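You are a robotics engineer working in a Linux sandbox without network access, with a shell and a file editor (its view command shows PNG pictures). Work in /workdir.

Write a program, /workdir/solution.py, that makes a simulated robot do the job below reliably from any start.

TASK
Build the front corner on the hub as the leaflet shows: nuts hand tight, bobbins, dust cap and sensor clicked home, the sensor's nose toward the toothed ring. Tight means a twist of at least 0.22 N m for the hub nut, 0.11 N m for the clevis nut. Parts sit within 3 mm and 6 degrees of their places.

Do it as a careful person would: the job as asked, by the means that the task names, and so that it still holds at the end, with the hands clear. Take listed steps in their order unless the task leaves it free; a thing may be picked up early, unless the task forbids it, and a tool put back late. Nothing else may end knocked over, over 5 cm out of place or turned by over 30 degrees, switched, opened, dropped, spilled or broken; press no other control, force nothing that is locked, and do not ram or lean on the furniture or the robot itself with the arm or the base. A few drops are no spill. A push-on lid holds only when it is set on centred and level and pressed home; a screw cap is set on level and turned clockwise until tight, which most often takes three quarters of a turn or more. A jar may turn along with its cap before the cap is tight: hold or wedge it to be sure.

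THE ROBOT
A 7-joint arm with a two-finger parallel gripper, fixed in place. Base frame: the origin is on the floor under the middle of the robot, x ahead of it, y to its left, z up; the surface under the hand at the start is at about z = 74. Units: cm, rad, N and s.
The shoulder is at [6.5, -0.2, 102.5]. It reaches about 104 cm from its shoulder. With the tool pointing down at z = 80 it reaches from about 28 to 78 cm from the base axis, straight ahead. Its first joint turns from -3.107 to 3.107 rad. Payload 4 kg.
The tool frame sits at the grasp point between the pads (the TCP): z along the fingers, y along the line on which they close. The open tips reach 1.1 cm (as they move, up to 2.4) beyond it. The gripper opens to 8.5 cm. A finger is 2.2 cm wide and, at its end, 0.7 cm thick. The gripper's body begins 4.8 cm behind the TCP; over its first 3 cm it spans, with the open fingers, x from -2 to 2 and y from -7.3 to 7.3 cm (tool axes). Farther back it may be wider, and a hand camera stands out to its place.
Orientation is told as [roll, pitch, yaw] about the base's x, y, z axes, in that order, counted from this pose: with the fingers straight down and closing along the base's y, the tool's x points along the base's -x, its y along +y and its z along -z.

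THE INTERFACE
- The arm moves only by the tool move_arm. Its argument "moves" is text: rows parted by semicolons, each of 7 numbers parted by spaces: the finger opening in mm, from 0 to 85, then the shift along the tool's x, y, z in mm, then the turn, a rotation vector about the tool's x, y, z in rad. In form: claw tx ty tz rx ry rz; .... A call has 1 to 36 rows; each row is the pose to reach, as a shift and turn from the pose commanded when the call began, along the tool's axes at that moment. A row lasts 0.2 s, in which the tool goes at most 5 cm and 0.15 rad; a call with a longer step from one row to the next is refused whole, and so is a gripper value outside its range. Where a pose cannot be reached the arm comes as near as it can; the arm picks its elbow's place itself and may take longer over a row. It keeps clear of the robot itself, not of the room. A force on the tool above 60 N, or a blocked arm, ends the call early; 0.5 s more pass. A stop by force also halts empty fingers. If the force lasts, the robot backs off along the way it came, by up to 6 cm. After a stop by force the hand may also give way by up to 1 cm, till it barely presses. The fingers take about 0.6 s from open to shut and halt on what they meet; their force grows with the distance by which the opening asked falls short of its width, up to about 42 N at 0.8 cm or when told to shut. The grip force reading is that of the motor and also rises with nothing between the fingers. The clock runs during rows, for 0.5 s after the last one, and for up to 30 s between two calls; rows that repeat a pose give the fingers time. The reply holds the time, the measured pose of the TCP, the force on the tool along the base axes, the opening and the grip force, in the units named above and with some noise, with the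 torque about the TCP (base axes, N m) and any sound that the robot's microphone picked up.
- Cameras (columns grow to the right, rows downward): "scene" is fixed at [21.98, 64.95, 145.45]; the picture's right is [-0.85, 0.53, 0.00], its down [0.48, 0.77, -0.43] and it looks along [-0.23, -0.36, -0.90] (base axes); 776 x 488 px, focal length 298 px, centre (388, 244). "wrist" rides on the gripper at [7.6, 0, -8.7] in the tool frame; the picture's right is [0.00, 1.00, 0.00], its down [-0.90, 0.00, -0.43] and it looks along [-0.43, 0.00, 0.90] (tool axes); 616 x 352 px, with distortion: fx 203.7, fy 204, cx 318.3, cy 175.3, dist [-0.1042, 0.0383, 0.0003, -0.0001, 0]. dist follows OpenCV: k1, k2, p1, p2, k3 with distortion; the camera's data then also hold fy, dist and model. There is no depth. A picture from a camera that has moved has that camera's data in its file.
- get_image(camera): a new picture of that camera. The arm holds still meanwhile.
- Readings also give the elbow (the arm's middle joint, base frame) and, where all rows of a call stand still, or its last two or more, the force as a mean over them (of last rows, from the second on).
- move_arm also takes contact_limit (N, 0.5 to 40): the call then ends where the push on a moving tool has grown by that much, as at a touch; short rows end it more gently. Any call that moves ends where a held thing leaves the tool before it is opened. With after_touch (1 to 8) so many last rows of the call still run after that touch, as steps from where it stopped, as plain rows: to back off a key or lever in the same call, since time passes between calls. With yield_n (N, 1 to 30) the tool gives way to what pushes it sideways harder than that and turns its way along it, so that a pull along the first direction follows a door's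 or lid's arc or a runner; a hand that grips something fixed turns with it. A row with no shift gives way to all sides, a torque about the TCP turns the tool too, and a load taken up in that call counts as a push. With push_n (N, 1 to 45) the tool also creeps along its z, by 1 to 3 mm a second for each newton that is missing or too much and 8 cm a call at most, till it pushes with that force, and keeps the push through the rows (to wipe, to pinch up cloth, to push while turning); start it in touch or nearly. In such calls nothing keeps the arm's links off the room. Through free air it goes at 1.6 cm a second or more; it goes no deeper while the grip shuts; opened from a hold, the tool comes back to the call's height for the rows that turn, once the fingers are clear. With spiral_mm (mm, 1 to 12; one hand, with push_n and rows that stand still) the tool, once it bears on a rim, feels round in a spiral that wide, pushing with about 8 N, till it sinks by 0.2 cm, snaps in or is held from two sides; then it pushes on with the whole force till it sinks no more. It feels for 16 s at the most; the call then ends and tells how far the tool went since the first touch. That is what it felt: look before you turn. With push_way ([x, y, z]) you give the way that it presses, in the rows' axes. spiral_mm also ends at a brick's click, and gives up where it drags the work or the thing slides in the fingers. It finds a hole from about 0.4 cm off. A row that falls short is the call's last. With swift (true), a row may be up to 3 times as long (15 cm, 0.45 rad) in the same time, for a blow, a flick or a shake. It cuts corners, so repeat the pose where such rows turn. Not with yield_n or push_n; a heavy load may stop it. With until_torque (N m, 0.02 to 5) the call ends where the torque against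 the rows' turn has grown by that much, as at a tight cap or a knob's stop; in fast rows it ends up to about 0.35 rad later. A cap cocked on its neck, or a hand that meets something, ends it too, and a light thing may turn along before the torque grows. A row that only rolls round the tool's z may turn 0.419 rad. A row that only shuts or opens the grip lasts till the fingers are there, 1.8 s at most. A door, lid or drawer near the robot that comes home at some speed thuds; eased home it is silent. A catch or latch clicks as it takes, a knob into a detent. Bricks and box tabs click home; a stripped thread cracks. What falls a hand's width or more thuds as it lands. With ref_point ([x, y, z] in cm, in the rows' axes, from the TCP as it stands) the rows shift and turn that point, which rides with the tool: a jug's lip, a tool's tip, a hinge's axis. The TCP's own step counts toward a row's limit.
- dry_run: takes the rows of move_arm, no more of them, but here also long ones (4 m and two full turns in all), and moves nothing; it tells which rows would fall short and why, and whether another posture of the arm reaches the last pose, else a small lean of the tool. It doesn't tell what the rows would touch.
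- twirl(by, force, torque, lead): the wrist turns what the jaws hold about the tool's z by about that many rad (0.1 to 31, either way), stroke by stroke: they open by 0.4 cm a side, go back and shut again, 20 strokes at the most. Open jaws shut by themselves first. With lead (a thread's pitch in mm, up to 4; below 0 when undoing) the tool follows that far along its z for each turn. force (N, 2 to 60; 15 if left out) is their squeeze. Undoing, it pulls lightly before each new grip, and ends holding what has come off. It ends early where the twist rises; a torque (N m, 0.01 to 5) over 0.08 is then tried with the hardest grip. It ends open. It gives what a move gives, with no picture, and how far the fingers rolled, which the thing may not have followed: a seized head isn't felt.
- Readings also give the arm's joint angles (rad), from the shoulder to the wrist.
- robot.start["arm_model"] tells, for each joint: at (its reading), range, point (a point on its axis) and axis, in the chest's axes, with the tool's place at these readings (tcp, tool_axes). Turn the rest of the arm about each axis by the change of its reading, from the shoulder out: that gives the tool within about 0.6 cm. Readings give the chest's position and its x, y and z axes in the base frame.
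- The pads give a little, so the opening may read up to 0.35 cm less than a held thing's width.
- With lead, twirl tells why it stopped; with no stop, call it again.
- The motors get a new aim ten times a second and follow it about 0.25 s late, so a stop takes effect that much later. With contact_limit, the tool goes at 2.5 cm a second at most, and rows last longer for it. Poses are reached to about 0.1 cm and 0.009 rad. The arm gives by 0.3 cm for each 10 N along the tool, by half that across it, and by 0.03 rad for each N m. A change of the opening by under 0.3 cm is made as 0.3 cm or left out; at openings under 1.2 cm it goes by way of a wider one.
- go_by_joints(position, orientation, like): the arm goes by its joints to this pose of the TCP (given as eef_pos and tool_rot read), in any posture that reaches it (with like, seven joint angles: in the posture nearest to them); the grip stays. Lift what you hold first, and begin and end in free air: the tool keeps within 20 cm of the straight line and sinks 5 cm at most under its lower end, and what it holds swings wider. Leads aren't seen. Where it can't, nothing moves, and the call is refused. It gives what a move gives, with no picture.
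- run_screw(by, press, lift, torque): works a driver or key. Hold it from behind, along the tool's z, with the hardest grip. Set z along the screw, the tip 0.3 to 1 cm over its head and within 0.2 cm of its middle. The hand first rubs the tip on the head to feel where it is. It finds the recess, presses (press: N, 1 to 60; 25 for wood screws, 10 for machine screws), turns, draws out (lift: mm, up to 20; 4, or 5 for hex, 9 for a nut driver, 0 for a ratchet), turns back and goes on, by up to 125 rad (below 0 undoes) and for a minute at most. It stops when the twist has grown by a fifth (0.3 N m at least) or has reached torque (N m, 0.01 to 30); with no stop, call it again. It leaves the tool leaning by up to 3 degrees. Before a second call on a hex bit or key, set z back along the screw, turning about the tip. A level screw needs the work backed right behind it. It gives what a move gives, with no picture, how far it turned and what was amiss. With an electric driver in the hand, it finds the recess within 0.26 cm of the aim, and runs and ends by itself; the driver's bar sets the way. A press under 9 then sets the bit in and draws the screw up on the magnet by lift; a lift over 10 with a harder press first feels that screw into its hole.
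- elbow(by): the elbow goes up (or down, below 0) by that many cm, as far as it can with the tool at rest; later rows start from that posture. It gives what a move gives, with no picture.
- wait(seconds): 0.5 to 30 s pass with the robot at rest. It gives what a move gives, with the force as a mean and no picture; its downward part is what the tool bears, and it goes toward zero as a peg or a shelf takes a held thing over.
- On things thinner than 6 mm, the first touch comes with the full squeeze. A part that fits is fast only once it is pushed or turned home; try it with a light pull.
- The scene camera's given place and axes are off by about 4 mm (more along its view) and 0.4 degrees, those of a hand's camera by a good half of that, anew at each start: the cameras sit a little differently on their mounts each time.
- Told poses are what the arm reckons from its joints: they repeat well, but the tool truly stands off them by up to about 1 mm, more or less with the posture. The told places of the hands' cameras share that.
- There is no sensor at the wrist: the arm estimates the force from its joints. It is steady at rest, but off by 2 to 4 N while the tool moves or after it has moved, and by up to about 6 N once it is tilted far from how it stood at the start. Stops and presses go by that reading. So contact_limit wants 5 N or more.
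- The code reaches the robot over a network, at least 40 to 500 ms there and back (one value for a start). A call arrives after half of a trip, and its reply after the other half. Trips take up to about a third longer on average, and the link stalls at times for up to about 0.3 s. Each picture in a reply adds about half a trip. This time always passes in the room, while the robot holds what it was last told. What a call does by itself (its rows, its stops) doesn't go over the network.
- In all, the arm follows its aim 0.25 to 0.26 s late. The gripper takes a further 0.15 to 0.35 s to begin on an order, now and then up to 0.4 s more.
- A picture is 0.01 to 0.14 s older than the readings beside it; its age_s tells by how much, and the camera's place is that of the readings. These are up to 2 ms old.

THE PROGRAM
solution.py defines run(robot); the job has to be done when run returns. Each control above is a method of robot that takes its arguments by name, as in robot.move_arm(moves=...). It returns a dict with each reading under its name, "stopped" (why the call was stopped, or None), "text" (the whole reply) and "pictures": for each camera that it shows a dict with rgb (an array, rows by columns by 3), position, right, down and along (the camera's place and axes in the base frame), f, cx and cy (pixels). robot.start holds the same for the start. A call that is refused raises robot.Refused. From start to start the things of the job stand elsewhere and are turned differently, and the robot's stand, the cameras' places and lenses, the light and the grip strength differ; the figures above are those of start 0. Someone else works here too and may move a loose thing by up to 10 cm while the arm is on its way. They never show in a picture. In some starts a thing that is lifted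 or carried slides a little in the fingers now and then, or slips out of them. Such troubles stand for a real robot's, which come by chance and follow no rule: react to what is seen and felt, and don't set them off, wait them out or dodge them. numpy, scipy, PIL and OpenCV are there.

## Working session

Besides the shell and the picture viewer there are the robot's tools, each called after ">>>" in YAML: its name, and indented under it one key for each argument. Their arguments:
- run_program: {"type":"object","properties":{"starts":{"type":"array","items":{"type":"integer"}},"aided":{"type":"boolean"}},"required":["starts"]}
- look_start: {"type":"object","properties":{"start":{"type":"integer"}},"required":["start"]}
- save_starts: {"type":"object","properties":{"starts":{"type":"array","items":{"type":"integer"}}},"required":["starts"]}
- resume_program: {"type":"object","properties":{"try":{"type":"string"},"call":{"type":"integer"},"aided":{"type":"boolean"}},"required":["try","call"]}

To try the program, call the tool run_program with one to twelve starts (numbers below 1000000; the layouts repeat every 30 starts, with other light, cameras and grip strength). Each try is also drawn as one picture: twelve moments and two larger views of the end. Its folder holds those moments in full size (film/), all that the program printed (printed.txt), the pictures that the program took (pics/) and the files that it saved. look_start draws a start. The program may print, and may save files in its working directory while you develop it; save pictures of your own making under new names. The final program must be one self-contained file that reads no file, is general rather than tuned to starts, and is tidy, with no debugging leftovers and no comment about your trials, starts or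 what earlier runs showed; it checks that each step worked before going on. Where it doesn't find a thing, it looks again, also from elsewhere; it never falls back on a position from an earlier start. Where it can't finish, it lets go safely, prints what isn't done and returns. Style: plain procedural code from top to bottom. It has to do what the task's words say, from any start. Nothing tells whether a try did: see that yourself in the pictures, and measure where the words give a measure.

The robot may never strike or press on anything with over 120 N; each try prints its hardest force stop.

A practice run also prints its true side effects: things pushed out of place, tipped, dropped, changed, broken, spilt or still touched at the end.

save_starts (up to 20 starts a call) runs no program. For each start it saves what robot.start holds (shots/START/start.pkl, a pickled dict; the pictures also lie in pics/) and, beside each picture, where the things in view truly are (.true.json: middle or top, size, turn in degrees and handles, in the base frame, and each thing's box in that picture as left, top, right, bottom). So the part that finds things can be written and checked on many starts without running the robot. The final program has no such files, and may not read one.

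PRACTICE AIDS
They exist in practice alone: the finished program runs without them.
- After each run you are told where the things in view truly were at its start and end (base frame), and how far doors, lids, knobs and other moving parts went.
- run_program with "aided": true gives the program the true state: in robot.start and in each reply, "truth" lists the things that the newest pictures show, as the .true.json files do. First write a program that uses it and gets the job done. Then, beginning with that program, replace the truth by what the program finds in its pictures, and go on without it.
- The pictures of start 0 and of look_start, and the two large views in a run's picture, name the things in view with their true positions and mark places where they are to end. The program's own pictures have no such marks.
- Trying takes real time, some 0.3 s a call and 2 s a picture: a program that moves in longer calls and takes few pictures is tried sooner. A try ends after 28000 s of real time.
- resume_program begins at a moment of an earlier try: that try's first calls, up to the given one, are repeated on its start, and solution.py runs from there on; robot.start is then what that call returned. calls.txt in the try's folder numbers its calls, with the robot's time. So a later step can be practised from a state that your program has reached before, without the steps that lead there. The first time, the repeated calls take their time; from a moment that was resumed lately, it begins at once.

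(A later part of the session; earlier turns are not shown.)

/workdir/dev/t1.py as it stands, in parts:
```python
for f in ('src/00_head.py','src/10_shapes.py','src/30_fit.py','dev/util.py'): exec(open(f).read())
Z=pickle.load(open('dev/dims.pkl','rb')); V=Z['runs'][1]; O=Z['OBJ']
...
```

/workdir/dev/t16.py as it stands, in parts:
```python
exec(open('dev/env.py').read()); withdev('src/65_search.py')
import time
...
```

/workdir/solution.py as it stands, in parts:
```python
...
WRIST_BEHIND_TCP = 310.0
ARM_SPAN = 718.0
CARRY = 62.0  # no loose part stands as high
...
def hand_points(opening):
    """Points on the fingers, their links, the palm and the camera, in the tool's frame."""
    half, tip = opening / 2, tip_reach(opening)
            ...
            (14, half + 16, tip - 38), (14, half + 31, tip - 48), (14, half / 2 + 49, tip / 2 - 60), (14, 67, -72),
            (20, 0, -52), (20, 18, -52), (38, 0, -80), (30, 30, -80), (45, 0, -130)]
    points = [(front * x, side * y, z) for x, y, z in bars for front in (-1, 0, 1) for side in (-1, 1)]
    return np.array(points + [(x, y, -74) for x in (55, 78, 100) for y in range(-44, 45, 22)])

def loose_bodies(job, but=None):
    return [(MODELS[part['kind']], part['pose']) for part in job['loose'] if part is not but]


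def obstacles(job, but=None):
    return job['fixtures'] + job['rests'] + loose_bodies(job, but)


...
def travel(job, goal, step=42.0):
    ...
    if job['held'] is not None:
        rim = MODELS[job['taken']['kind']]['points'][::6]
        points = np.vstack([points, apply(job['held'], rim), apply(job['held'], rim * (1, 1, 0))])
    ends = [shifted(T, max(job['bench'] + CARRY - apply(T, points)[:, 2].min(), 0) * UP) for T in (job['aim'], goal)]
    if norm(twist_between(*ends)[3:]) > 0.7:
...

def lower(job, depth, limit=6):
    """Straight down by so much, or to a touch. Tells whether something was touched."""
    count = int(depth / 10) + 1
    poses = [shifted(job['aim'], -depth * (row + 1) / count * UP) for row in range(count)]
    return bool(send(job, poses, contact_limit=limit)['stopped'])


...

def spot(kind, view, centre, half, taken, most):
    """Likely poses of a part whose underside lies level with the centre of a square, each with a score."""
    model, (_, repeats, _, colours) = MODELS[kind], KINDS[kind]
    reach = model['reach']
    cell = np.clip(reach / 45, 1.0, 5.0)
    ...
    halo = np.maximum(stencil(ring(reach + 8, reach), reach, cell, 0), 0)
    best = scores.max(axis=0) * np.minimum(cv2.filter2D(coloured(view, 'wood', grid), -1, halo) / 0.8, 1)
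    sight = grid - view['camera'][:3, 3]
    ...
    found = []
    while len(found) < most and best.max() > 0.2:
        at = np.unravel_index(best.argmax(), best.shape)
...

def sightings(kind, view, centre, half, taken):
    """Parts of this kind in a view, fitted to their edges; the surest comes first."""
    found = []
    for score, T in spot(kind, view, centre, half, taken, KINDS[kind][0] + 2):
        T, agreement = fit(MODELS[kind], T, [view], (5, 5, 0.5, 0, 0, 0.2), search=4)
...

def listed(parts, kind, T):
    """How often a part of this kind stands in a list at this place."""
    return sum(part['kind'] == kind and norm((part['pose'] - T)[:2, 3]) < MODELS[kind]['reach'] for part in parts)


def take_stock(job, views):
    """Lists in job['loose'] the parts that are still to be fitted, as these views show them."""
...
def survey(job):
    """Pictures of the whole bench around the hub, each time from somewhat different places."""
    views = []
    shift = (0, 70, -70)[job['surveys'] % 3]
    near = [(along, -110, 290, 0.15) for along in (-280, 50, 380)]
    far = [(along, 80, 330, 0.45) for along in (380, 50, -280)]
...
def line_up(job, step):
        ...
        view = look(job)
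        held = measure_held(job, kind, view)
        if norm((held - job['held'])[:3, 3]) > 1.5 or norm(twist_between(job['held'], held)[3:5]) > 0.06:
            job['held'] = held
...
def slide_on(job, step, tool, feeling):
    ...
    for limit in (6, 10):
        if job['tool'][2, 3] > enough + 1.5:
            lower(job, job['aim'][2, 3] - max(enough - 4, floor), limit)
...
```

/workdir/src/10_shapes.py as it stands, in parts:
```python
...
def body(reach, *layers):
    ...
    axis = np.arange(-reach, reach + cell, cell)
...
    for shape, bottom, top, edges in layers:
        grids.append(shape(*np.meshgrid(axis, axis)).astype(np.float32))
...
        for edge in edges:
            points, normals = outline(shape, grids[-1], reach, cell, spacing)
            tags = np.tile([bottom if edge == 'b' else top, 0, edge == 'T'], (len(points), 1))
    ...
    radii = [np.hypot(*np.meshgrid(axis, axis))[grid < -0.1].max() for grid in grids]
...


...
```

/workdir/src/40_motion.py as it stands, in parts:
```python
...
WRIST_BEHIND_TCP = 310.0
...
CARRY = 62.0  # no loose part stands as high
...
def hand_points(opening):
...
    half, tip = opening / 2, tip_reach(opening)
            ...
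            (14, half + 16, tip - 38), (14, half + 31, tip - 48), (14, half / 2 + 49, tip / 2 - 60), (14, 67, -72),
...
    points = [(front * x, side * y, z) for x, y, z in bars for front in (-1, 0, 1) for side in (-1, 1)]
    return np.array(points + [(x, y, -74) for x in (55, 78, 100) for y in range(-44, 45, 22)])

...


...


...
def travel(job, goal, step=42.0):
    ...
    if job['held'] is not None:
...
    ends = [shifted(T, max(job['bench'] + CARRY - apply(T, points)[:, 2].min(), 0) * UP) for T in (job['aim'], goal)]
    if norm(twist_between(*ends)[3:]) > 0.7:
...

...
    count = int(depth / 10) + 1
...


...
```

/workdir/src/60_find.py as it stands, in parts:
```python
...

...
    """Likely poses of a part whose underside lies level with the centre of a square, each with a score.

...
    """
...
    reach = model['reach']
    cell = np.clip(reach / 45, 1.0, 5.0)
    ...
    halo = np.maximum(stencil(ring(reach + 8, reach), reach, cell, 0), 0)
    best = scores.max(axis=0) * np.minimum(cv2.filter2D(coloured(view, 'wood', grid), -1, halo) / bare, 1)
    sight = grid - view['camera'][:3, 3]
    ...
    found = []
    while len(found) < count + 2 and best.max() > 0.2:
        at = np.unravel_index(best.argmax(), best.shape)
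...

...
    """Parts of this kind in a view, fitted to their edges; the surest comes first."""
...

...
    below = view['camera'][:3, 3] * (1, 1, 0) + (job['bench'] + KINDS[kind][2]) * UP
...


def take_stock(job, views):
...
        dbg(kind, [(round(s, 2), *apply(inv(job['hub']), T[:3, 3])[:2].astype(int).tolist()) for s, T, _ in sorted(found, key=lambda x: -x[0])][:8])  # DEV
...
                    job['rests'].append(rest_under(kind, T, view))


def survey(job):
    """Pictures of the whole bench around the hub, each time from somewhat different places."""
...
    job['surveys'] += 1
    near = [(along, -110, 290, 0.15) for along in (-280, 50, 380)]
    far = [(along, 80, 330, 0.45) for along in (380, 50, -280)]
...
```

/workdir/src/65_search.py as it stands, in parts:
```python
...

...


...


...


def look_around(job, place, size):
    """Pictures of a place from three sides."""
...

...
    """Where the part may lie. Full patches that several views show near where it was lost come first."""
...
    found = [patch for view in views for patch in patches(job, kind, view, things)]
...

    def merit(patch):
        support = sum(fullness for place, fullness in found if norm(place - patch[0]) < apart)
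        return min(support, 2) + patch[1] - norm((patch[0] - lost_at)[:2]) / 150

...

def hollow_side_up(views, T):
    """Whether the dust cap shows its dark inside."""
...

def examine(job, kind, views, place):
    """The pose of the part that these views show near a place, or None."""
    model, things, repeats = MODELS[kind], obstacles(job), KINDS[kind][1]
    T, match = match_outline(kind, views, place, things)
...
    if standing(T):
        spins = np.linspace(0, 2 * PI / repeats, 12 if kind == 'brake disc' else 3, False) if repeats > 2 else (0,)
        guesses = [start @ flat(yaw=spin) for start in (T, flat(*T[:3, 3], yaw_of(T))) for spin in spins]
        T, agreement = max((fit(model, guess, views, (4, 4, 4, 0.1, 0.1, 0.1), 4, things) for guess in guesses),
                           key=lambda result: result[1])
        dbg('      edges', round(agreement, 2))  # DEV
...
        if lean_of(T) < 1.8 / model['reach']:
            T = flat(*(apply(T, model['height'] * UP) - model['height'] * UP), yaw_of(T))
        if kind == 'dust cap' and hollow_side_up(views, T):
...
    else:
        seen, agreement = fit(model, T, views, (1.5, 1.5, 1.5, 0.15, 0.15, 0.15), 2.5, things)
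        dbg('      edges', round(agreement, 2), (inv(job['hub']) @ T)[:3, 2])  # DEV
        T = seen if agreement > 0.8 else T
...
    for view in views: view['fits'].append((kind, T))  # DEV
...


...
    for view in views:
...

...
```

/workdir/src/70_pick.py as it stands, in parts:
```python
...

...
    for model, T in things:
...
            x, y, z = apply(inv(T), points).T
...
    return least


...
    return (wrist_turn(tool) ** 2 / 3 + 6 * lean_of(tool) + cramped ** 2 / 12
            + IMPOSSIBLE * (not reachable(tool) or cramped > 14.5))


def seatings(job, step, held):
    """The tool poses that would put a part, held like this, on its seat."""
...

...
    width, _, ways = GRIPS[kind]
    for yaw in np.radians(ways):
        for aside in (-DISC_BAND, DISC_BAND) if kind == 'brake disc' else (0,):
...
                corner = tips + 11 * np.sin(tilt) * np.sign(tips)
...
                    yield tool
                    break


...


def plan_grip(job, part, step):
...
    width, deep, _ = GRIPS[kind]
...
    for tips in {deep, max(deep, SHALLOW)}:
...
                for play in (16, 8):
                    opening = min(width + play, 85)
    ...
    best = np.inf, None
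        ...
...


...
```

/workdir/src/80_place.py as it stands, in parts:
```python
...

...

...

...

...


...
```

```bash
cd /workdir && cp -r src /tmp/src_pre_recovery && cat > /tmp/ed.py <<'E'
exec(open('dev/sub.py').read())
sub('src/10_shapes.py',
"""    grids, rows = [], [np.zeros((0, 7))]
""", """    grids, hull, rows = [], [], [np.zeros((0, 7))]
""",
"""        for edge in edges:
""", """        hull += [(x, y, z) for x, y in outline(shape, grids[-1], reach, cell, 6 * spacing)[0] for z in (bottom, top)]
        for edge in edges:
""",
"""    return dict(layers=layers, grids=grids, radii=radii, reach=reach, cell=cell, points=rows[:, :3],
                normals=rows[:, 3:6], creased=rows[:, 6] > 0, height=max(layer[2] for layer in layers))
""", """    return dict(layers=layers, grids=grids, radii=radii, reach=reach, cell=cell, hull=np.array(hull),
                points=rows[:, :3], normals=rows[:, 3:6], creased=rows[:, 6] > 0, height=np.max(hull, axis=0)[2])
""")
sub('src/40_motion.py',
"ARM_SPAN = 718.0", "ARM_SPAN = 727.0",
'''    """Points on the fingers, their links, the palm and the camera, in the tool's frame."""''',
'''    """Points on the fingers, their links, the palm, the wrist and the camera, in the tool's frame."""''',
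"""            (20, 0, -52), (20, 18, -52), (38, 0, -80), (30, 30, -80), (45, 0, -130)]
""", """            (20, 0, -52), (20, 18, -52), (38, 0, -80), (30, 30, -80)]
    bars += [(x, y, z) for x, y in ((46, 0), (33, 33)) for z in range(-310, -120, 45)]
""",
"""def loose_bodies(job, but=None):
    return [(MODELS[part['kind']], part['pose']) for part in job['loose'] if part is not but]


def obstacles(job, but=None):
    return job['fixtures'] + job['rests'] + loose_bodies(job, but)
""", """def loose_bodies(job):
    return [(MODELS[part['kind']], part['pose']) for part in job['loose']]


def obstacles(job):
    return job['fixtures'] + job['rests'] + loose_bodies(job)
""",
"""        rim = MODELS[job['taken']['kind']]['points'][::6]
        points = np.vstack([points, apply(job['held'], rim), apply(job['held'], rim * (1, 1, 0))])
""", """        points = np.vstack([points, apply(job['held'], MODELS[job['taken']['kind']]['hull'])])
""",
'''def lower(job, depth, limit=6):
    """Straight down by so much, or to a touch. Tells whether something was touched."""
    count = int(depth / 10) + 1
    poses = [shifted(job['aim'], -depth * (row + 1) / count * UP) for row in range(count)]
    return bool(send(job, poses, contact_limit=limit)['stopped'])
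''', '''def lower(job, depth, limit=6, along=-UP):
    """Straight on by so much, or to a touch."""
    count = int(depth / 10) + 1
    send(job, [shifted(job['aim'], depth * (row + 1) / count * along) for row in range(count)], contact_limit=limit)
''')
sub('src/60_find.py',
'''def spot(kind, view, centre, half, taken, most):
    """Likely poses of a part whose underside lies level with the centre of a square, each with a score."""
    model, (_, repeats, _, colours) = MODELS[kind], KINDS[kind]
''', '''def spot(kind, view, centre, half, taken, bare):
    """Likely poses of a part whose underside lies level with the centre of a square, each with a score.

    bare: the share of wood that has to show around the part for the full score.
    """
    model, (count, repeats, _, colours) = MODELS[kind], KINDS[kind]
''',
"-1, halo) / 0.8, 1)", "-1, halo) / bare, 1)",
"len(found) < most and", "len(found) < count + 2 and",
"def sightings(kind, view, centre, half, taken):", "def sightings(kind, view, centre, half, taken, bare=0.8):",
"taken, KINDS[kind][0] + 2):", "taken, bare):",
'''def listed(parts, kind, T):
    """How often a part of this kind stands in a list at this place."""
    return sum(part['kind'] == kind and norm((part['pose'] - T)[:2, 3]) < MODELS[kind]['reach'] for part in parts)


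''', '''def sightings_below(job, kind, view, taken):
    below = view['camera'][:3, 3] * (1, 1, 0) + (job['bench'] + KINDS[kind][2]) * UP
    return sightings(kind, view, below, 200, taken)


''')
s = open('src/60_find.py').read()
a, b = s.index('def take_stock'), s.index('def survey')
s = s[:a] + '''def take_stock(job, views):
    """Lists the parts in job['loose'] and their rests in job['rests'], as these views show them."""
    for kind, (count, *_) in KINDS.items():
        taken, places = job['fixtures'] + loose_bodies(job), []
        found = [(score, T, view) for view in views for score, T in sightings_below(job, kind, view, taken)]
        dbg(kind, [(round(s, 2), *apply(inv(job['hub']), T[:3, 3])[:2].astype(int).tolist()) for s, T, _ in sorted(found, key=lambda x: -x[0])][:8])  # DEV
        for score, T, view in sorted(found, key=lambda seen: -seen[0]):
            if len(places) < count and score > 0.25 and all(norm(T[:2, 3] - at) > MODELS[kind]['reach'] for at in places):
                places.append(T[:2, 3])
                job['loose'].append(dict(kind=kind, pose=T, listed=True))
                if kind in RESTS:
                    job['rests'].append(rest_under(kind, T, view))


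''' + s[b:]
s = s.replace("""    views = []
    shift = (0, 70, -70)[job['surveys'] % 3]
""", """    views, shift = [], (0, 70, -70)[job['surveys'] % 3]
    job['surveys'] += 1
""")
open('src/60_find.py', 'w').write(s.rstrip('\n') + '\n\n\n')
sub('src/65_search.py',
'''def likely_places(job, kind, views, things):
    """Where the part may lie. Full patches that several views show near where it was lost come first."""
    found = [patch for view in views for patch in patches(job, kind, view, things)]
    apart, places = MODELS[kind]['reach'] + 12, []
''', '''def likely_places(job, kind, views, lost_at):
    """Where the part may lie. Full patches that several views show near where it was lost come first."""
    things, apart, places = obstacles(job), MODELS[kind]['reach'] + 12, []
    found = [patch for view in views for patch in patches(job, kind, view, things)]
    found += [(middle_of(kind, T), score) for view in views
              for score, T in sightings_below(job, kind, view, job['fixtures'] + loose_bodies(job)) if score > 0.3]
''',
"norm((patch[0] - job['lost at'])[:2])", "norm((patch[0] - lost_at)[:2])",
'''def look_around(job, place, size):''', '''def middle_of(kind, T):
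    return apply(T, MODELS[kind]['height'] / 2 * UP)


def foot_of(kind, T):
    return apply(T, MODELS[kind]['hull'])[:, 2].min()


def turned_over(kind, T):
    return T @ pose(MODELS[kind]['height'] * UP, (PI, 0, 0))


def look_around(job, place, size):''')
s = open('src/65_search.py').read()
s = s[:s.index('def examine')] + '''def examine(job, kind, views, place):
    """The pose of the part that these views show near a place, or None."""
    model, things, repeats = MODELS[kind], obstacles(job), KINDS[kind][1]
    T, match = match_outline(kind, views, place, things)
    if T[2, 2] < 0 and kind not in ('bobbin', 'sensor'):
        T = turned_over(kind, T)
    if standing(T):
        spins = np.linspace(0, 2 * PI / repeats, 12 if kind == 'brake disc' else 3, False) if repeats > 2 else (0,)
        guesses = [start @ flat(yaw=spin) for start in (T, flat(*T[:3, 3], yaw_of(T))) for spin in spins]
        T, agreement = max((fit(model, guess, views, (4, 4, 4, 0.1, 0.1, 0.1), 4, things) for guess in guesses),
                           key=lambda result: result[1])
        dbg('      edges', round(agreement, 2))  # DEV
        match = (match + 3 * agreement - 1.6) / 2
        if lean_of(T) < 1.8 / model['reach']:
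            T = flat(*(apply(T, model['height'] * UP) - model['height'] * UP), yaw_of(T))
        if kind == 'dust cap' and hollow_side_up(views, T):
            T = turned_over(kind, T)
    else:
        seen, agreement = fit(model, T, views, (1.5, 1.5, 1.5, 0.15, 0.15, 0.15), 2.5, things)
        dbg('      edges', round(agreement, 2), (inv(job['hub']) @ T)[:3, 2])  # DEV
        T = seen if agreement > 0.8 else T
        if abs(T[2, 2]) < (0.3 if kind == 'sensor' else 0.2):
            middle = flat(z=model['height'] / 2)
            T = nudged(T @ middle, np.r_[0, 0, 0, T[2, 2] * np.cross(UP, T[:3, 2])]) @ inv(middle)
    over = foot_of(kind, T) - job['bench']
    dbg('NOTE examine', kind, round(match, 2), 'at', apply(inv(job['hub']), middle_of(kind, T)).round(), (inv(job['hub']) @ T)[:3, 2], 'over', round(over, 1))  # DEV
    for view in views: view['fits'].append((kind, T))  # DEV
    return shifted(T, -over * (over < 2.5) * UP) if match > 0.45 and over > -7 else None


def in_colour(kind, T, views, things):
    """How much of a part's telling face has its colour in these views."""
    model, layer, shares = MODELS[kind], int(kind in ('sensor', 'clevis nut')), [0.0]
    for view in views:
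        chosen = showing(model, T, view, things)
        chosen = chosen[model['points'][chosen, 2] == model['layers'][layer][2]]
        if len(chosen):
            face = apply(T, (model['points'] - 1.2 * model['normals'])[chosen])
            shares += list(coloured(view, KINDS[kind][3][layer], face[None])[0])
    return np.mean(shares)


def over_seat(job, kind, seat, views, heights):
    """The pose of a part that these views show at about one of these heights over its seat, or None."""
    fits = [fit(MODELS[kind], seat @ flat(z=z, yaw=yaw), views, (0.7, 0.7, 3, 0.02, 0.02, 0.15), 4, job['fixtures'])
            for z in heights for yaw in ((0, 0.35, -0.35) if kind in (*THREADS, 'sensor') else (0,))]
    seen, agreement = max(fits, key=lambda result: result[1])
    colour = in_colour(kind, seen, views, job['fixtures'])
    dbg('RES', kind, round(agreement, 2), apply(inv(seat), seen[:3, 3]), 'lean', round(lean_of(seen), 3), 'yaw', round(wrap(yaw_of(inv(seat) @ seen), 2 * PI / (KINDS[kind][1] or 1)), 3), 'colour', round(colour, 2))  # DEV
    for view in views: view['fits'].append((kind, seen))  # DEV
    return seen if agreement > 0.6 and colour > 0.4 else None


def lookouts(job, lost_at):
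    """Ever wider looks: around where a part was lost, over the whole bench, and under the hub's overhangs."""
    yield look_around(job, lost_at, 70)
    yield survey(job)
    for along, outward in ((-130, 0), (0, -110), (130, 0), (0, 110)):
        yield look_around(job, apply(job['hub'], (along, outward, 0)), 15)


def search(job, step):
    """The pose of a part that has just been lost or missed, or None."""
    kind, seat = step['kind'], job[step['base']] @ step['seat']
    size, lost_at, tried = MODELS[kind]['reach'], job['tool'][:3, 3] * (1, 1, 0) + job['bench'] * UP, []
    if norm((lost_at - seat[:3, 3])[:2]) < 30 + size:
        T = over_seat(job, kind, seat, look_around(job, seat[:3, 3], size), range(0, step['entry'] + 2, 4))
        if T is not None:
            return T
    for views in lookouts(job, lost_at):
        places = [at for at in likely_places(job, kind, views, lost_at) if all(norm(at - old) > size for old in tried)]
        for place in places[:len(views) // 2 + 1]:
            tried.append(place)
            T = examine(job, kind, look_around(job, place, size), place)
            if T is not None:
                return T
    return None


'''
open('src/65_search.py', 'w').write(s)
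E
python3 /tmp/ed.py
cat > /tmp/ed2.py <<'E'
exec(open('dev/sub.py').read())
s = open('src/70_pick.py').read()
head = s[:s.index('def room(')].lstrip('\n')
mid = s[s.index('def seatings('):s.index('def plan_grip(')]
new = head + '''def room(things, points, under):
    """How far these points stay from the bodies, up to 12 mm. Points so far under an overhang are clear of it."""
    least = 12.0
    for model, T in things:
        if norm(points[:, :2] - T[:2, 3]).min() < 1.5 * model['reach'] + 12:
            x, y, z = apply(inv(T), points).T
            for shape, bottom, top, _ in model['layers']:
                least = np.min(shape(x, y)[(bottom - under < z) & (z < top + 0.5)], initial=least)
    return least


def awkwardness(tool, opening, things, slanting=False):
    """The cost of a pose of the hand that comes straight down, or slanting along its fingers."""
    points = np.vstack([hand_points(opening) - back * UP for back in range(0, 60 if slanting else 1, 6)])
    cramped = 12 - room(things, apply(tool, points), 3 if slanting else np.inf)
    return (wrist_turn(tool) ** 2 / 3 + 6 * lean_of(tool) + cramped ** 2 / 12
            + IMPOSSIBLE * (not reachable(tool) or cramped > 14.5))


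''' + mid + '''def grips_on(kind, T, tips, most_tilt):
    """The tool poses that grip a standing part: upright where the arm reaches, else tilted about the closing line."""
    width, _, ways = GRIPS[kind]
    for yaw in np.radians(ways):
        for aside in (-DISC_BAND, DISC_BAND) if kind == 'brake disc' else (0,):
            for tilt in np.arange(0, most_tilt, 0.03):
                corner = tips + 11 * np.sin(tilt) * np.sign(tips)
                tool = T @ flat(yaw=yaw) @ hand_at((5 * np.tan(tilt), aside, corner), 0, tilt) @ flat(z=-tip_reach(width))
                if reachable(tool) and (kind == 'brake disc' or stretch(tool) < ARM_SPAN - 9):
                    yield tool
                    break


def failures_at(job, tool):
    """How often a grip like this one has been tried in this step."""
    return sum(norm(twist_between(tool, tried) * (1, 1, 1, 30, 30, 30)) < 9 for tried in job['grips tried'])


def plan_grip(job, part, step):
    """The tool pose and the opening for taking a part so that it can also be seated, or None."""
    kind, things, plans = part['kind'], obstacles(job), []
    width, deep, _ = GRIPS[kind]
    heavy = kind == 'brake disc'  # it levers itself out of tilted fingers
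    for tips in {deep, max(deep, SHALLOW)}:
        if standing(part['pose']) and part['pose'][2, 3] + tips > job['bench'] - 1:
            for tool in grips_on(kind, part['pose'], tips, 0.2 if heavy else 0.8):
                cost = (norm((tool - job['tool'])[:2, 3]) / 100 + abs(wrap(yaw_of(tool) - yaw_of(job['tool']))) / 2
                        + 20 * (tips > deep) + 400 * heavy * lean_of(inv(tool) @ part['pose'])
                        + 12 * failures_at(job, tool))
                for play in (16, 8):
                    opening = min(width + play, 85)
                    plans.append((awkwardness(tool, opening, things) + cost + 16 / play, tool, opening))
    best = np.inf, None
    for cost, tool, opening in sorted(plans, key=lambda plan: plan[0]):
        if cost < min(best[0], IMPOSSIBLE * (1 + heavy)):
            cost += min(plan_seating(job, step, inv(tool) @ part['pose'])[0], IMPOSSIBLE / 2)
            best = min(best, (cost, (tool, opening)), key=lambda plan: plan[0])
    dbg('    plan', kind, round(best[0], 1), 'lean', best[1] and round(lean_of(best[1][0]), 2))  # DEV
    return best[1]


def look_closely(job, part):
    """Measures a listed part anew from the present pose."""
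    view = look(job)
    found = sightings(part['kind'], view, part['pose'][:3, 3], 110, job['fixtures'] + loose_bodies(job), 0.3)
    dbg('    close', part['kind'], [(round(s, 2), twist_between(part['pose'], T).round(2)) for s, T in found[:2]])  # DEV
    if not found or found[0][0] < 0.45:
        raise Setback(f"the {part['kind']} is not where it was seen")
    part['pose'] = found[0][1]
    view['fits'].append((part['kind'], part['pose']))  # DEV


def close_on(job, part, tool, width, excess):
    """Shuts the fingers on a part. job['held'] is then its pose in the tool's frame."""
    job['grips tried'].append(tool)
    dbg('    miss', twist_between(tool, job['tool']) * [1, 1, 1, 1e3, 1e3, 1e3])  # DEV
    if (inv(tool) @ job['tool'])[2, 3] < -3:
        raise Setback(f"the fingers met something on their way to the {part['kind']}")
    set_claw(job, SEAL_SQUEEZED if part['kind'] == 'seal ring' and width > SEAL_SQUEEZED else 0)
    if not (job['claw'] or width) - 5 < job['opening'] < width + excess:
        raise Setback(f"the fingers did not close well on the {part['kind']}")
    job['held'], job['taken'] = inv(tool) @ part['pose'], part
    job['held'][[0, 2], 3] = (inv(job['tool']) @ part['pose'])[[0, 2], 3]


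def take(job, part, step):
    """Grips a part the way it is to be fitted. Tells whether there is such a grip."""
    (width, deep, _), plan = GRIPS[part['kind']], plan_grip(job, part, step)
    for _ in range(4):
        if plan:
            tool, job['claw'] = plan
            travel(job, shifted(tool, 55 * UP))
            if part['listed']:
                look_closely(job, part)
                plan = plan_grip(job, part, step)
        if not plan:
            return False
        if norm((plan[0] - tool)[:3, 3]) < 10 and abs(wrap(yaw_of(plan[0]) - yaw_of(tool))) < 0.6:
            break
    (tool, job['claw']), axis = plan, part['pose'][:3, 2]
    move(job, shifted(tool, 50 * UP), shifted(tool, 35 * axis))
    move(job, shifted(tool, 22 * axis), step=10)
    shallow = deep < 0 < apply(inv(part['pose']) @ tool, tip_reach(width) * UP)[2]
    lower(job, (job['tool'] - tool)[:3, 3] @ axis + 3 * shallow, 8, -axis)
    close_on(job, part, tool, width, 3)
    return True


def held_pose(job, kind, view):
    """How the part lies in the fingers now, or None; it may have slid or turned between the pads."""
    model, held = MODELS[kind], job['held']
    if job['claw'] == SEAL_SQUEEZED:
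        shape, *rest = model['layers'][0]
        model = body(30, (lambda x, y: shape(x / 1.02, y * GRIPS[kind][0] / job['opening']), *rest))
        held = held @ flat(yaw=yaw_of(inv(held)))
    own = [dict(view, camera=inv(view['tool']) @ view['camera'])]
    loosely, closely = (4, 0.5, 2, 0.02, 0.15, 0.2), (2, 0.4, 0.3, 0.005, 0.008, 0.1)
    seen, agreement = fit(model, held, own, loosely)
    if agreement < 0.85:
        slides = [pose((x, 0, 15), (0, turn, 0)) @ flat(z=-15) for x in (-12, -6, 0, 6, 12) for turn in (-0.3, 0, 0.3)]
        guesses = [slide @ held for slide in slides] + [held @ flat(yaw=turn) for turn in (-0.2, 0.2)]
        seen, agreement = max((fit(model, guess, own, loosely) for guess in guesses), key=lambda result: result[1])
    change = twist_between(held, seen)
    dbg('    held', kind, round(agreement, 2), change * [1, 1, 1, 1e3, 1e3, 1e3], seen[:3, 3])  # DEV
    view['fits'].append((kind, view['tool'] @ seen)); view['held'] = held  # DEV
    if agreement < 0.6 or job['opening'] < 4:
        return None
    unslid, support = fit(model, nudged(held, change * (0, 0, 0, 0, 0, 1)), own, closely, 2.5)
    dbg('      closely', round(support, 2), twist_between(held, unslid) * [1, 1, 1, 1e3, 1e3, 1e3])  # DEV
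    return unslid if support > agreement - 0.08 and norm((unslid - held)[:3, 3]) < 1.2 else seen


def let_go(job, kind):
    """Opens the fingers a little and draws them up past the part."""
    set_claw(job, max(GRIPS[kind][0], job['opening'] - 1) + (4.5 if kind == 'brake disc' else 8))
    away = (job['aim'] - job['aim'] @ job['held'])[:3, 3] * (1, 1, 0) * 0.03 * (kind == 'brake disc')
    job['held'] = None
    move(job, shifted(job['aim'], away + 5 * UP), shifted(job['aim'], away + 28 * UP), step=10)


# ---------------------------------------------------------------- setting a part to rights

def any_grips(kind, T):
    """Tool poses that take hold of a part however it lies, each with the width between the pads."""
    height, (across, tips, ways) = MODELS[kind]['height'], GRIPS[kind]
    waist, head = apply(T, ((tips + height) / 2 + 1.5) * UP), np.arctan2(T[1, 2], T[0, 2])
    if lean_of(T) < 0.55:
        holds = [(waist, yaw_of(T) + yaw, across) for yaw in np.radians(ways[::1 + len(ways) // 24])]
    else:
        holds = [(waist, head + turn, across) for turn in (0, PI)]
        holds += [(middle_of(kind, T), head + turn, height) for turn in (-PI / 2, PI / 2)]
    for middle, yaw, width in holds:
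        for tilt in (-0.45, 0, 0.3, 0.6, 0.9, 1.15):
            ends = hand_at(middle, yaw, tilt) @ flat(z=6)
            spare = ends[2, 3] - 11 * abs(np.sin(tilt)) - foot_of(kind, T)
            for gap in (0.7, 3):
                yield shifted(ends, max(gap - spare, 0) * UP) @ flat(z=-tip_reach(width)), width


def righting(kind, held):
    """The tilt of the hand that best stands up a part held like this, and the quarter turns then still to go."""
    if abs(held[1, 2]) > 0.7:
        return 0.0, 1
    slant = np.arctan2(held[0, 2], -held[2, 2])
    ways = [(wrap(slant + turns * PI / 2), abs(turns) % (4 if kind in CLICKING else 2)) for turns in (0, 2, -1, 1)]
    tilt, to_go = min(ways, key=lambda way: (not -0.6 < way[0] < 1.35, way[1]))
    return np.clip(tilt, -0.5, 1.25), to_go


def retrieve(job, part):
    """Takes a part that has fallen over or lies in a tight spot."""
    kind, things, plans = part['kind'], obstacles(job), []
    for T in [part['pose']] + [turned_over(kind, part['pose'])] * (kind not in CLICKING and not standing(part['pose'])):
        for tool, width in any_grips(kind, T):
            cost = (7 * righting(kind, inv(tool) @ T)[1] + 12 * failures_at(job, tool) + 3 * (tool[:3, 0] @ T[:3, 2] < 0)
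                    + 20 * (abs(wrist_turn(tool)) > 2) + apply(tool, tip_reach(width) * UP)[2] - middle_of(kind, T)[2])
            plans += [(awkwardness(tool, width + play, things, True) + cost + 16 / play, tool, width, play)
                      for play in (16, 8) if reachable(tool) and width + play <= 85]
    if not plans or kind == 'brake disc':
        raise Setback(f'the {kind} is out of reach')
    _, tool, width, play = min(plans, key=lambda plan: plan[0])
    dbg('NOTE retrieve', round(_, 1), 'tilt', round(np.arcsin(tool[2, 0]), 2), 'wrist', round(wrist_turn(tool), 2), 'width', width)  # DEV
    job['claw'] = width + play
    travel(job, tool @ flat(z=-60))
    move(job, tool @ flat(z=-25), step=12)
    lower(job, 25, 8, tool[:3, 2])
    close_on(job, part, tool, width, 8)
    move(job, shifted(tool, 3 * UP), shifted(tool @ flat(z=-60), 3 * UP), step=15)


def free_place(job, kind):
    """The tool pose that has the held part on the bare bench, well within reach and as upright as can be."""
    things, held = obstacles(job), job['held']
    tilt = righting(kind, held)[0]
    sideways = 1.4 * (tilt > 0.8)  # a hand tilted far outward would have the wrist's joints in line
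    height = -min(foot_of(kind, hand_at((0, 0, 0), 0, tilt) @ held),
                  apply(hand_at((0, 0, 0), 0, tilt), hand_points(job['opening']))[:, 2].min())
    places = [apply(job['hub'], (along, outward, height)) for along in range(-400, 560, 25)
              for outward in range(-170, 121, 25)]
    tools = [hand_at(at, bearing_of(at) + turn, tilt) for at in places for turn in np.arange(-1.75, 1.8, 0.35)]
    tools.sort(key=lambda T: abs(norm(T[:2, 3] - SHOULDER[:2]) - 490) / 50 + 3 * (abs(wrist_turn(T)) - sideways) ** 2)
    for margin in (35, 20, 8):
        for tool in tools:
            rim = apply(tool @ held, MODELS[kind]['hull'])
            if (apply(inv(job['hub']), rim)[:, 1].min() > -205 and reachable(tool) and not covered(things, rim, margin).any()
                    and room(things, apply(tool, hand_points(min(job['opening'] + 20, 85))), np.inf) > margin / 4):
                return tool
    return job['taken']['pose'] @ inv(held)


def lay_down(job, kind):
    """Puts the held part down, to be taken anew: the disc where it came from, any other on the bench."""
    back = kind == 'brake disc'
    tool = job['taken']['pose'] @ inv(job['held']) if back else free_place(job, kind)
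    travel(job, shifted(tool, 45 * UP), 24 if back else 42)
    held = held_pose(job, kind, look(job)) if standing(tool @ job['held']) else None
    if held is not None:
        tool, job['held'] = tool @ job['held'] @ inv(held), held
    place = tool @ job['held']
    dbg('NOTE lay', 'tilt', round(np.arcsin(tool[2, 0]), 2), 'wrist', round(wrist_turn(tool), 2), apply(inv(job['hub']), place[:3, 3]).round(), place[2, 2].round(2))  # DEV
    move(job, shifted(tool, 16 * UP), step=10)
    lower(job, 17.5)
    let_go(job, kind)
    if held is not None and lean_of(place) < 0.15:
        place = flat(*place[:2, 3], place[2, 3] if back else job['bench'], yaw_of(place))
        job['loose'].insert(0, dict(kind=kind, pose=place, listed=True))


'''
open('src/70_pick.py', 'w').write(new)
sub('src/80_place.py',
"""        held = measure_held(job, kind, view)
""", """        held = held_pose(job, kind, view)
        if held is None:
            raise Setback(f'the {kind} is not in the fingers as it was')
""")
s = open('src/80_place.py').read()
a, b = s.index('def slide_on'), s.index('def put_on')
s = s[:a] + s[a:b].replace("enough + 1.5", "enough + spare").replace("""floor)
    for limit""", """floor)
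    spare = 2.5 if step['kind'] in CLICKING else 1.5
    for limit""") + s[b:]
s = s[:s.index('def inspect')] + '''def misfit(job, step, T):
    """By how much a part is off its seat, in shares of what is allowed: aside, in height and in angle."""
    kind, off = step['kind'], inv(job[step['base']] @ step['seat']) @ T
    angle = max(np.arccos(min(off[2, 2], 1)), abs(yaw_of(off)) * (kind == 'sensor'))
    height = 8.5 if kind in ('seal ring', 'bearing') else 3.5 if kind in CLICKING else 2.5
    return np.array([norm(off[:2, 3]) / 2.5, abs(off[2, 3]) / height, angle / 0.08])


def inspect(job, step, expected):
    """Looks whether the part sits on its seat. Returns its pose."""
    kind = step['kind']
    job['claw'] = 85 if kind == 'brake disc' else max(job['claw'], 45)
    move(job, shifted(job['aim'], (max(expected[2, 3] + 85, job['bench'] + 165) - job['aim'][2, 3]) * UP))
    seen = over_seat(job, kind, expected, [look(job)], (0, 4, 8))
    if seen is None or misfit(job, step, seen).max() > 1:
        raise Setback(f'the {kind} does not sit on its seat')
    return seen


'''
open('src/80_place.py', 'w').write(s)
E
python3 /tmp/ed2.py
```

```text
(no output)
```

```bash
cd /workdir && cat > /tmp/ed3.py <<'E'
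exec(open('dev/sub.py').read())
sub('src/70_pick.py',
"held @ flat(yaw=yaw_of(inv(held)))", "held @ flat(yaw=np.arctan2(-held[1, 0], held[1, 1]))",
"""    ways = [(wrap(slant + turns * PI / 2), abs(turns) % (4 if kind in CLICKING else 2)) for turns in (0, 2, -1, 1)]
    tilt, to_go = min(ways, key=lambda way: (not -0.6 < way[0] < 1.35, way[1]))
    return np.clip(tilt, -0.5, 1.25), to_go
""", """    turns = next(turns for turns in (0, -1, 1, 2) if -0.6 < wrap(slant + turns * PI / 2) < 1.35)
    return np.clip(wrap(slant + turns * PI / 2), -0.5, 1.25), abs(turns)
""",
"""            cost = (7 * righting(kind, inv(tool) @ T)[1] + 12 * failures_at(job, tool) + 3 * (tool[:3, 0] @ T[:3, 2] < 0)
                    + 20 * (abs(wrist_turn(tool)) > 2) + apply(tool, tip_reach(width) * UP)[2] - middle_of(kind, T)[2])
""", """            depth = middle_of(kind, T)[2] - apply(tool, tip_reach(width) * UP)[2]
            cost = 12 * (righting(kind, inv(tool) @ T)[1] + failures_at(job, tool) + 2 * (abs(wrist_turn(tool)) > 2)) - depth
""",
"""    sideways = 1.4 * (tilt > 0.8)  # a hand tilted far outward would have the wrist's joints in line
""", """    sideways = 1.4 * (held[2, 2] > -0.7 and abs(held[1, 2]) < 0.7)  # the hand tilts most freely across the arm
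""")
s = open('src/65_search.py').read()
a, b = s.index('def hollow_side_up'), s.index('def examine')
s = s[:a] + '''def wrong_way_round(views, T):
    """Whether the dust cap shows its dark inside where its top should be."""
    votes = 0.0
    for view in views:
        eye = apply(inv(T), view['camera'][:3, 3]) - 6 * UP
        circles = [[r * heading(a) + 12 * (eye[2] > 0) * UP for a in np.arange(0, 2 * PI, 0.2)] for r in (9, 14.2)]
        inner, rim = sample(tints(view), project(view, apply(T, circles)))[..., 0].mean(axis=1)
        votes += (rim - inner - 0.12) * eye[2] / norm(eye)
        dbg('      hollow', round(rim - inner, 2), round(eye[2] / norm(eye), 2))  # DEV
    return votes > 0


''' + s[b:]
open('src/65_search.py', 'w').write(s)
sub('src/65_search.py',
"""        if lean_of(T) < 1.8 / model['reach']:
            T = flat(*(apply(T, model['height'] * UP) - model['height'] * UP), yaw_of(T))
        if kind == 'dust cap' and hollow_side_up(views, T):
            T = turned_over(kind, T)
""", """        if lean_of(T) < 1.8 / model['reach']:
            T = flat(*(apply(T, model['height'] * UP) - model['height'] * UP), yaw_of(T))
""",
"""    over = foot_of""", """    if kind == 'dust cap' and wrong_way_round(views, T):
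        T = turned_over(kind, T)
    over = foot_of""")
sub('src/80_place.py',
"""    set_claw(job, 0)
    move(job, shifted(tool, 6 * UP), step=10)
""", """    set_claw(job, 0)
    move(job, shifted(tool, 6 * UP), step=10)
""",
"""            if not job['clicked']:
                send(job, [job['aim']] * 6, push_n=force)
""", """            if force == 20 or not job['clicked']:
                send(job, [job['aim']] * 6, push_n=force)
""",
'''def screw_down(job, step, seat):
    """Runs the nut down from the top of its thread and tightens it."""''', '''def screw_down(job, step, seat, left):
    """Runs the nut down by what is left of its thread and tightens it."""''',
"""    job['held'], left = None, step['short']
""", """    job['held'] = None
""")
s = open('src/90_run.py').read().lstrip('\n')
a = s.index('def find_part')
s = s[:a] + '''def find_part(job, step):
    """A part for this step. One that is missing from the list comes first: it may lie in the way."""
    kind = step['kind']
    listed = [part for part in job['loose'] if part['kind'] == kind]
    if len(listed) < sum(other['kind'] == kind for other in job['to do']):
        T = search(job, step)
        if T is not None:
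            return dict(kind=kind, pose=T, listed=False)
    if not listed:
        raise Setback(f'no {kind} is to be seen')
    job['loose'] = [part for part in job['loose'] if part is not listed[0]]
    return listed[0]


def bring(job, step):
    """Gets a part onto its seat, short of a push or a turn. Returns the seat and the part's height over it."""
    kind = step['kind']
    for _ in range(5):
        part = find_part(job, step)
        left = (part['pose'] - job[step['base']] @ step['seat'])[2, 3]
        seat = flat(*(part['pose'][:3, 3] - left * UP), yaw_of(part['pose']))
        if misfit(job, step, shifted(part['pose'], -np.clip(left, 0, step['short']) * (kind in THREADS) * UP)) < 1:
            job['claw'] = min(GRIPS[kind][0] + 20, 85)
            travel(job, hand_at(part['pose'][:3, 3] + 80 * UP, bearing_of(seat[:3, 3])))
            return seat, left
        if take(job, part, step):
            seat = put_on(job, step)
            if kind not in THREADS:
                let_go(job, kind)
            return seat, step['short']
        retrieve(job, part)
        lay_down(job, kind)
    raise Setback(f'the {kind} does not stay upright')


def fit_part(job, step):
    kind = step['kind']
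    seat, left = bring(job, step)
    if kind in THREADS:
        screw_down(job, step, seat, left)
    if kind == 'sensor':
        inspect(job, step, seat)
    if kind in CLICKING:
        click_home(job, step, seat)
    seen = inspect(job, step, seat)
    job['fixtures'].append((MODELS[kind], seen))
    if kind == 'upright':
        job['upright'] = flat(*seen[:2, 3], seat[2, 3], yaw_of(seen))


def regroup(job):
    """After a setback: lays down a part that is still in the hand, or else draws the fingers out."""
    if job['held'] is not None and job['opening'] > 4:
        lay_down(job, job['taken']['kind'])
    else:
        job['held'] = None
        set_claw(job, job['opening'] + 8)
        move(job, job['tool'] @ flat(z=-30), step=10)


def do_step(job, step):
    job['clicked'], job['grips tried'] = False, []
    for attempt in range(6):
        try:
            if attempt:
                regroup(job)
            return fit_part(job, step)
        except (Setback, job['robot'].Refused) as trouble:
            print(f'Setback: {trouble}.')
            dbg('SETBACK', trouble); look(job)  # DEV
            if attempt and 'to be seen' in str(trouble): break  # DEV
    if step['kind'] in ('bobbin', 'sensor', 'dust cap', 'clevis nut'): regroup(job); return dbg('NOTE skipped')  # DEV
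    raise Setback(f"the {step['kind']} could not be fitted")


def park(job):
    """Takes the open hand up and clear of the work."""
    for attempt in range(3):
        try:
            if attempt or job['to do']:
                regroup(job)
            job['claw'] = 85
            return travel(job, hand_at(apply(job['hub'], (0, -90, 260)), yaw_of(job['hub']) + PI / 2))
        except (Setback, job['robot'].Refused) as trouble:
            print(f'Setback: {trouble}.')


def run(robot):
    job = {'robot': robot, 'arm': robot.start['arm_model'], 'claw': 85, 'mount': pose(), 'camera shifts': [],
           'joint errors': np.zeros(7), 'to do': list(STEPS), 'fixtures': [], 'loose': [], 'rests': [],
           'surveys': 0, 'held': None, 'clicked': False}
    try:
        note(job, robot.start)
        prepare(job)
        while job['to do']:
            if snap(job, str(len(STEPS) - len(job['to do'])) + ' ' + job['to do'][0]['kind']): break  # DEV
            do_step(job, job['to do'][0])
            job['to do'].pop(0)
    except (Setback, robot.Refused) as trouble:
        print(f'Stopped: {trouble}.')
    if job['fixtures']:
        park(job)
    print('Not fitted: ' + ', '.join(step['kind'] for step in job['to do']) if job['to do'] else 'All parts are fitted.')
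'''
open('src/90_run.py', 'w').write(s)
sub('src/80_place.py',
'''in shares of what is allowed: aside, in height and in angle."""''', '''as a share of what is allowed. The next part presses a seal or bearing down."""''',
"return np.array([norm(off[:2, 3]) / 2.5, abs(off[2, 3]) / height, angle / 0.08])", "return max(norm(off[:2, 3]) / 2.5, abs(off[2, 3]) / height, angle / 0.08)",
"misfit(job, step, seen).max() > 1", "misfit(job, step, seen) > 1")
E
python3 /tmp/ed3.py; bash build.sh dev
```

```text
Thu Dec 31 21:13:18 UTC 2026
```

```bash
cd /workdir && cat > dev/t17.py <<'E'
exec(open('dev/env.py').read()); withdev('src/65_search.py')
import time
for r in sys.argv[1:]:
    V=loadviews(r); n=-1; first=True
    for l in open(rundir(r)+'/log.txt'):
        if l.startswith('== '): n=int(l.split()[1]); job=loadjob(r,n); first=True; step=STEPS[n]; out=[]
        m=re.search(r'picture (\d+) (\w+)',l)
        if m and n>=0 and (m[2]=='inspect' or (m[2]=='line_up' and first)):
            first=False; v=V[int(m[1])]; seat=job[step['base']]@step['seat']
            def dbg(*a): out.append(f"{m[2][0]} a={a[2]} z={a[3][2]:.1f} c={a[-1]}")
            over_seat(job,step['kind'],seat if m[2]!='inspect' else flat(*seat[:3,3],yaw_of(v['fits'][-1][1])),[v],(0,4,8))
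            if m[2]=='inspect': print(n,step['kind'],' | '.join(out))
E
python3 dev/t17.py 037_start2 037_start4
```

```text
0 brake disc l a=0.19 z=-1.3 c=0.77 | i a=1.0 z=0.1 c=0.98
1 bobbin l a=0.4 z=8.4 c=0.54 | i a=0.89 z=1.6 c=0.89
2 bobbin l a=0.35 z=10.5 c=0.58 | i a=1.0 z=0.5 c=0.99
3 bobbin l a=0.43 z=8.5 c=0.51 | i a=0.97 z=0.8 c=0.96
4 bobbin l a=0.42 z=5.4 c=0.55 | i a=0.98 z=0.9 c=0.99
5 bobbin l a=0.49 z=8.8 c=0.58 | i a=0.93 z=1.3 c=0.98
7 seal ring l a=0.32 z=8.6 c=0.11 | i a=0.99 z=-1.0 c=0.28
8 bearing l a=0.29 z=-3.2 c=0.0 | i a=1.0 z=-0.5 c=0.99
9 spacer l a=0.68 z=1.6 c=0.0 | i a=0.9 z=1.4 c=0.98
10 upright l a=0.18 z=2.9 c=0.56 | i a=0.99 z=-0.5 c=1.0
11 bearing l a=0.38 z=-2.2 c=0.05 | i a=1.0 z=4.5 c=1.0
12 toothed ring l a=0.35 z=1.8 c=0.63 | i a=0.92 z=-0.1 c=0.93
13 hub nut l a=0.3 z=9.0 c=0.25 | i a=0.96 z=-0.0 c=0.99
14 dust cap l a=0.48 z=-0.6 c=0.63 | i a=1.0 z=-1.2 c=0.73
15 sensor l a=0.34 z=5.0 c=0.0 | i a=0.94 z=0.2 c=0.87
16 shim l a=0.87 z=0.7 c=0.37 | i a=0.89 z=-0.6 c=0.9
17 clevis l a=0.19 z=-9.0 c=0.55 | i a=0.88 z=-0.5 c=0.9
0 brake disc l a=0.17 z=-1.4 c=0.62 | i a=0.99 z=0.1 c=0.98
1 bobbin l a=0.38 z=5.6 c=0.46 | i a=0.9 z=1.6 c=0.95
2 bobbin l a=0.42 z=7.3 c=0.58 | i a=0.97 z=1.5 c=0.99
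3 bobbin l a=0.38 z=11.1 c=0.49 | i a=0.91 z=1.0 c=0.97
4 bobbin l a=0.39 z=7.1 c=0.52 | i a=1.0 z=0.9 c=0.99
5 bobbin l a=0.46 z=2.8 c=0.47 | i a=0.91 z=2.9 c=0.97
6 bobbin l a=0.42 z=10.0 c=0.55 | i a=0.97 z=1.8 c=0.99
7 seal ring l a=0.27 z=9.1 c=0.14 | i a=1.0 z=-1.2 c=0.39
8 bearing l a=0.25 z=-2.3 c=0.0 | i a=1.0 z=-0.3 c=0.99
9 spacer l a=0.66 z=2.5 c=0.0 | i a=0.89 z=2.2 c=0.96
10 upright l a=0.18 z=-0.5 c=0.62 | i a=0.99 z=-0.4 c=1.0
11 bearing l a=0.35 z=-4.7 c=0.05 | i a=1.0 z=0.0 c=1.0
12 toothed ring l a=0.4 z=4.4 c=0.53 | i a=0.79 z=-1.2 c=0.98
13 hub nut l a=0.29 z=2.3 c=0.26 | i a=0.89 z=0.5 c=1.0
14 dust cap l a=0.39 z=2.3 c=0.67 | i a=0.96 z=-0.2 c=0.79
15 sensor l a=0.47 z=9.9 c=0.01 | i a=0.96 z=-0.7 c=0.79
16 shim l a=0.86 z=0.0 c=0.38 | i a=0.92 z=-0.1 c=0.88
17 clevis l a=0.14 z=-7.3 c=0.65 | i a=0.91 z=-0.4 c=0.88
```

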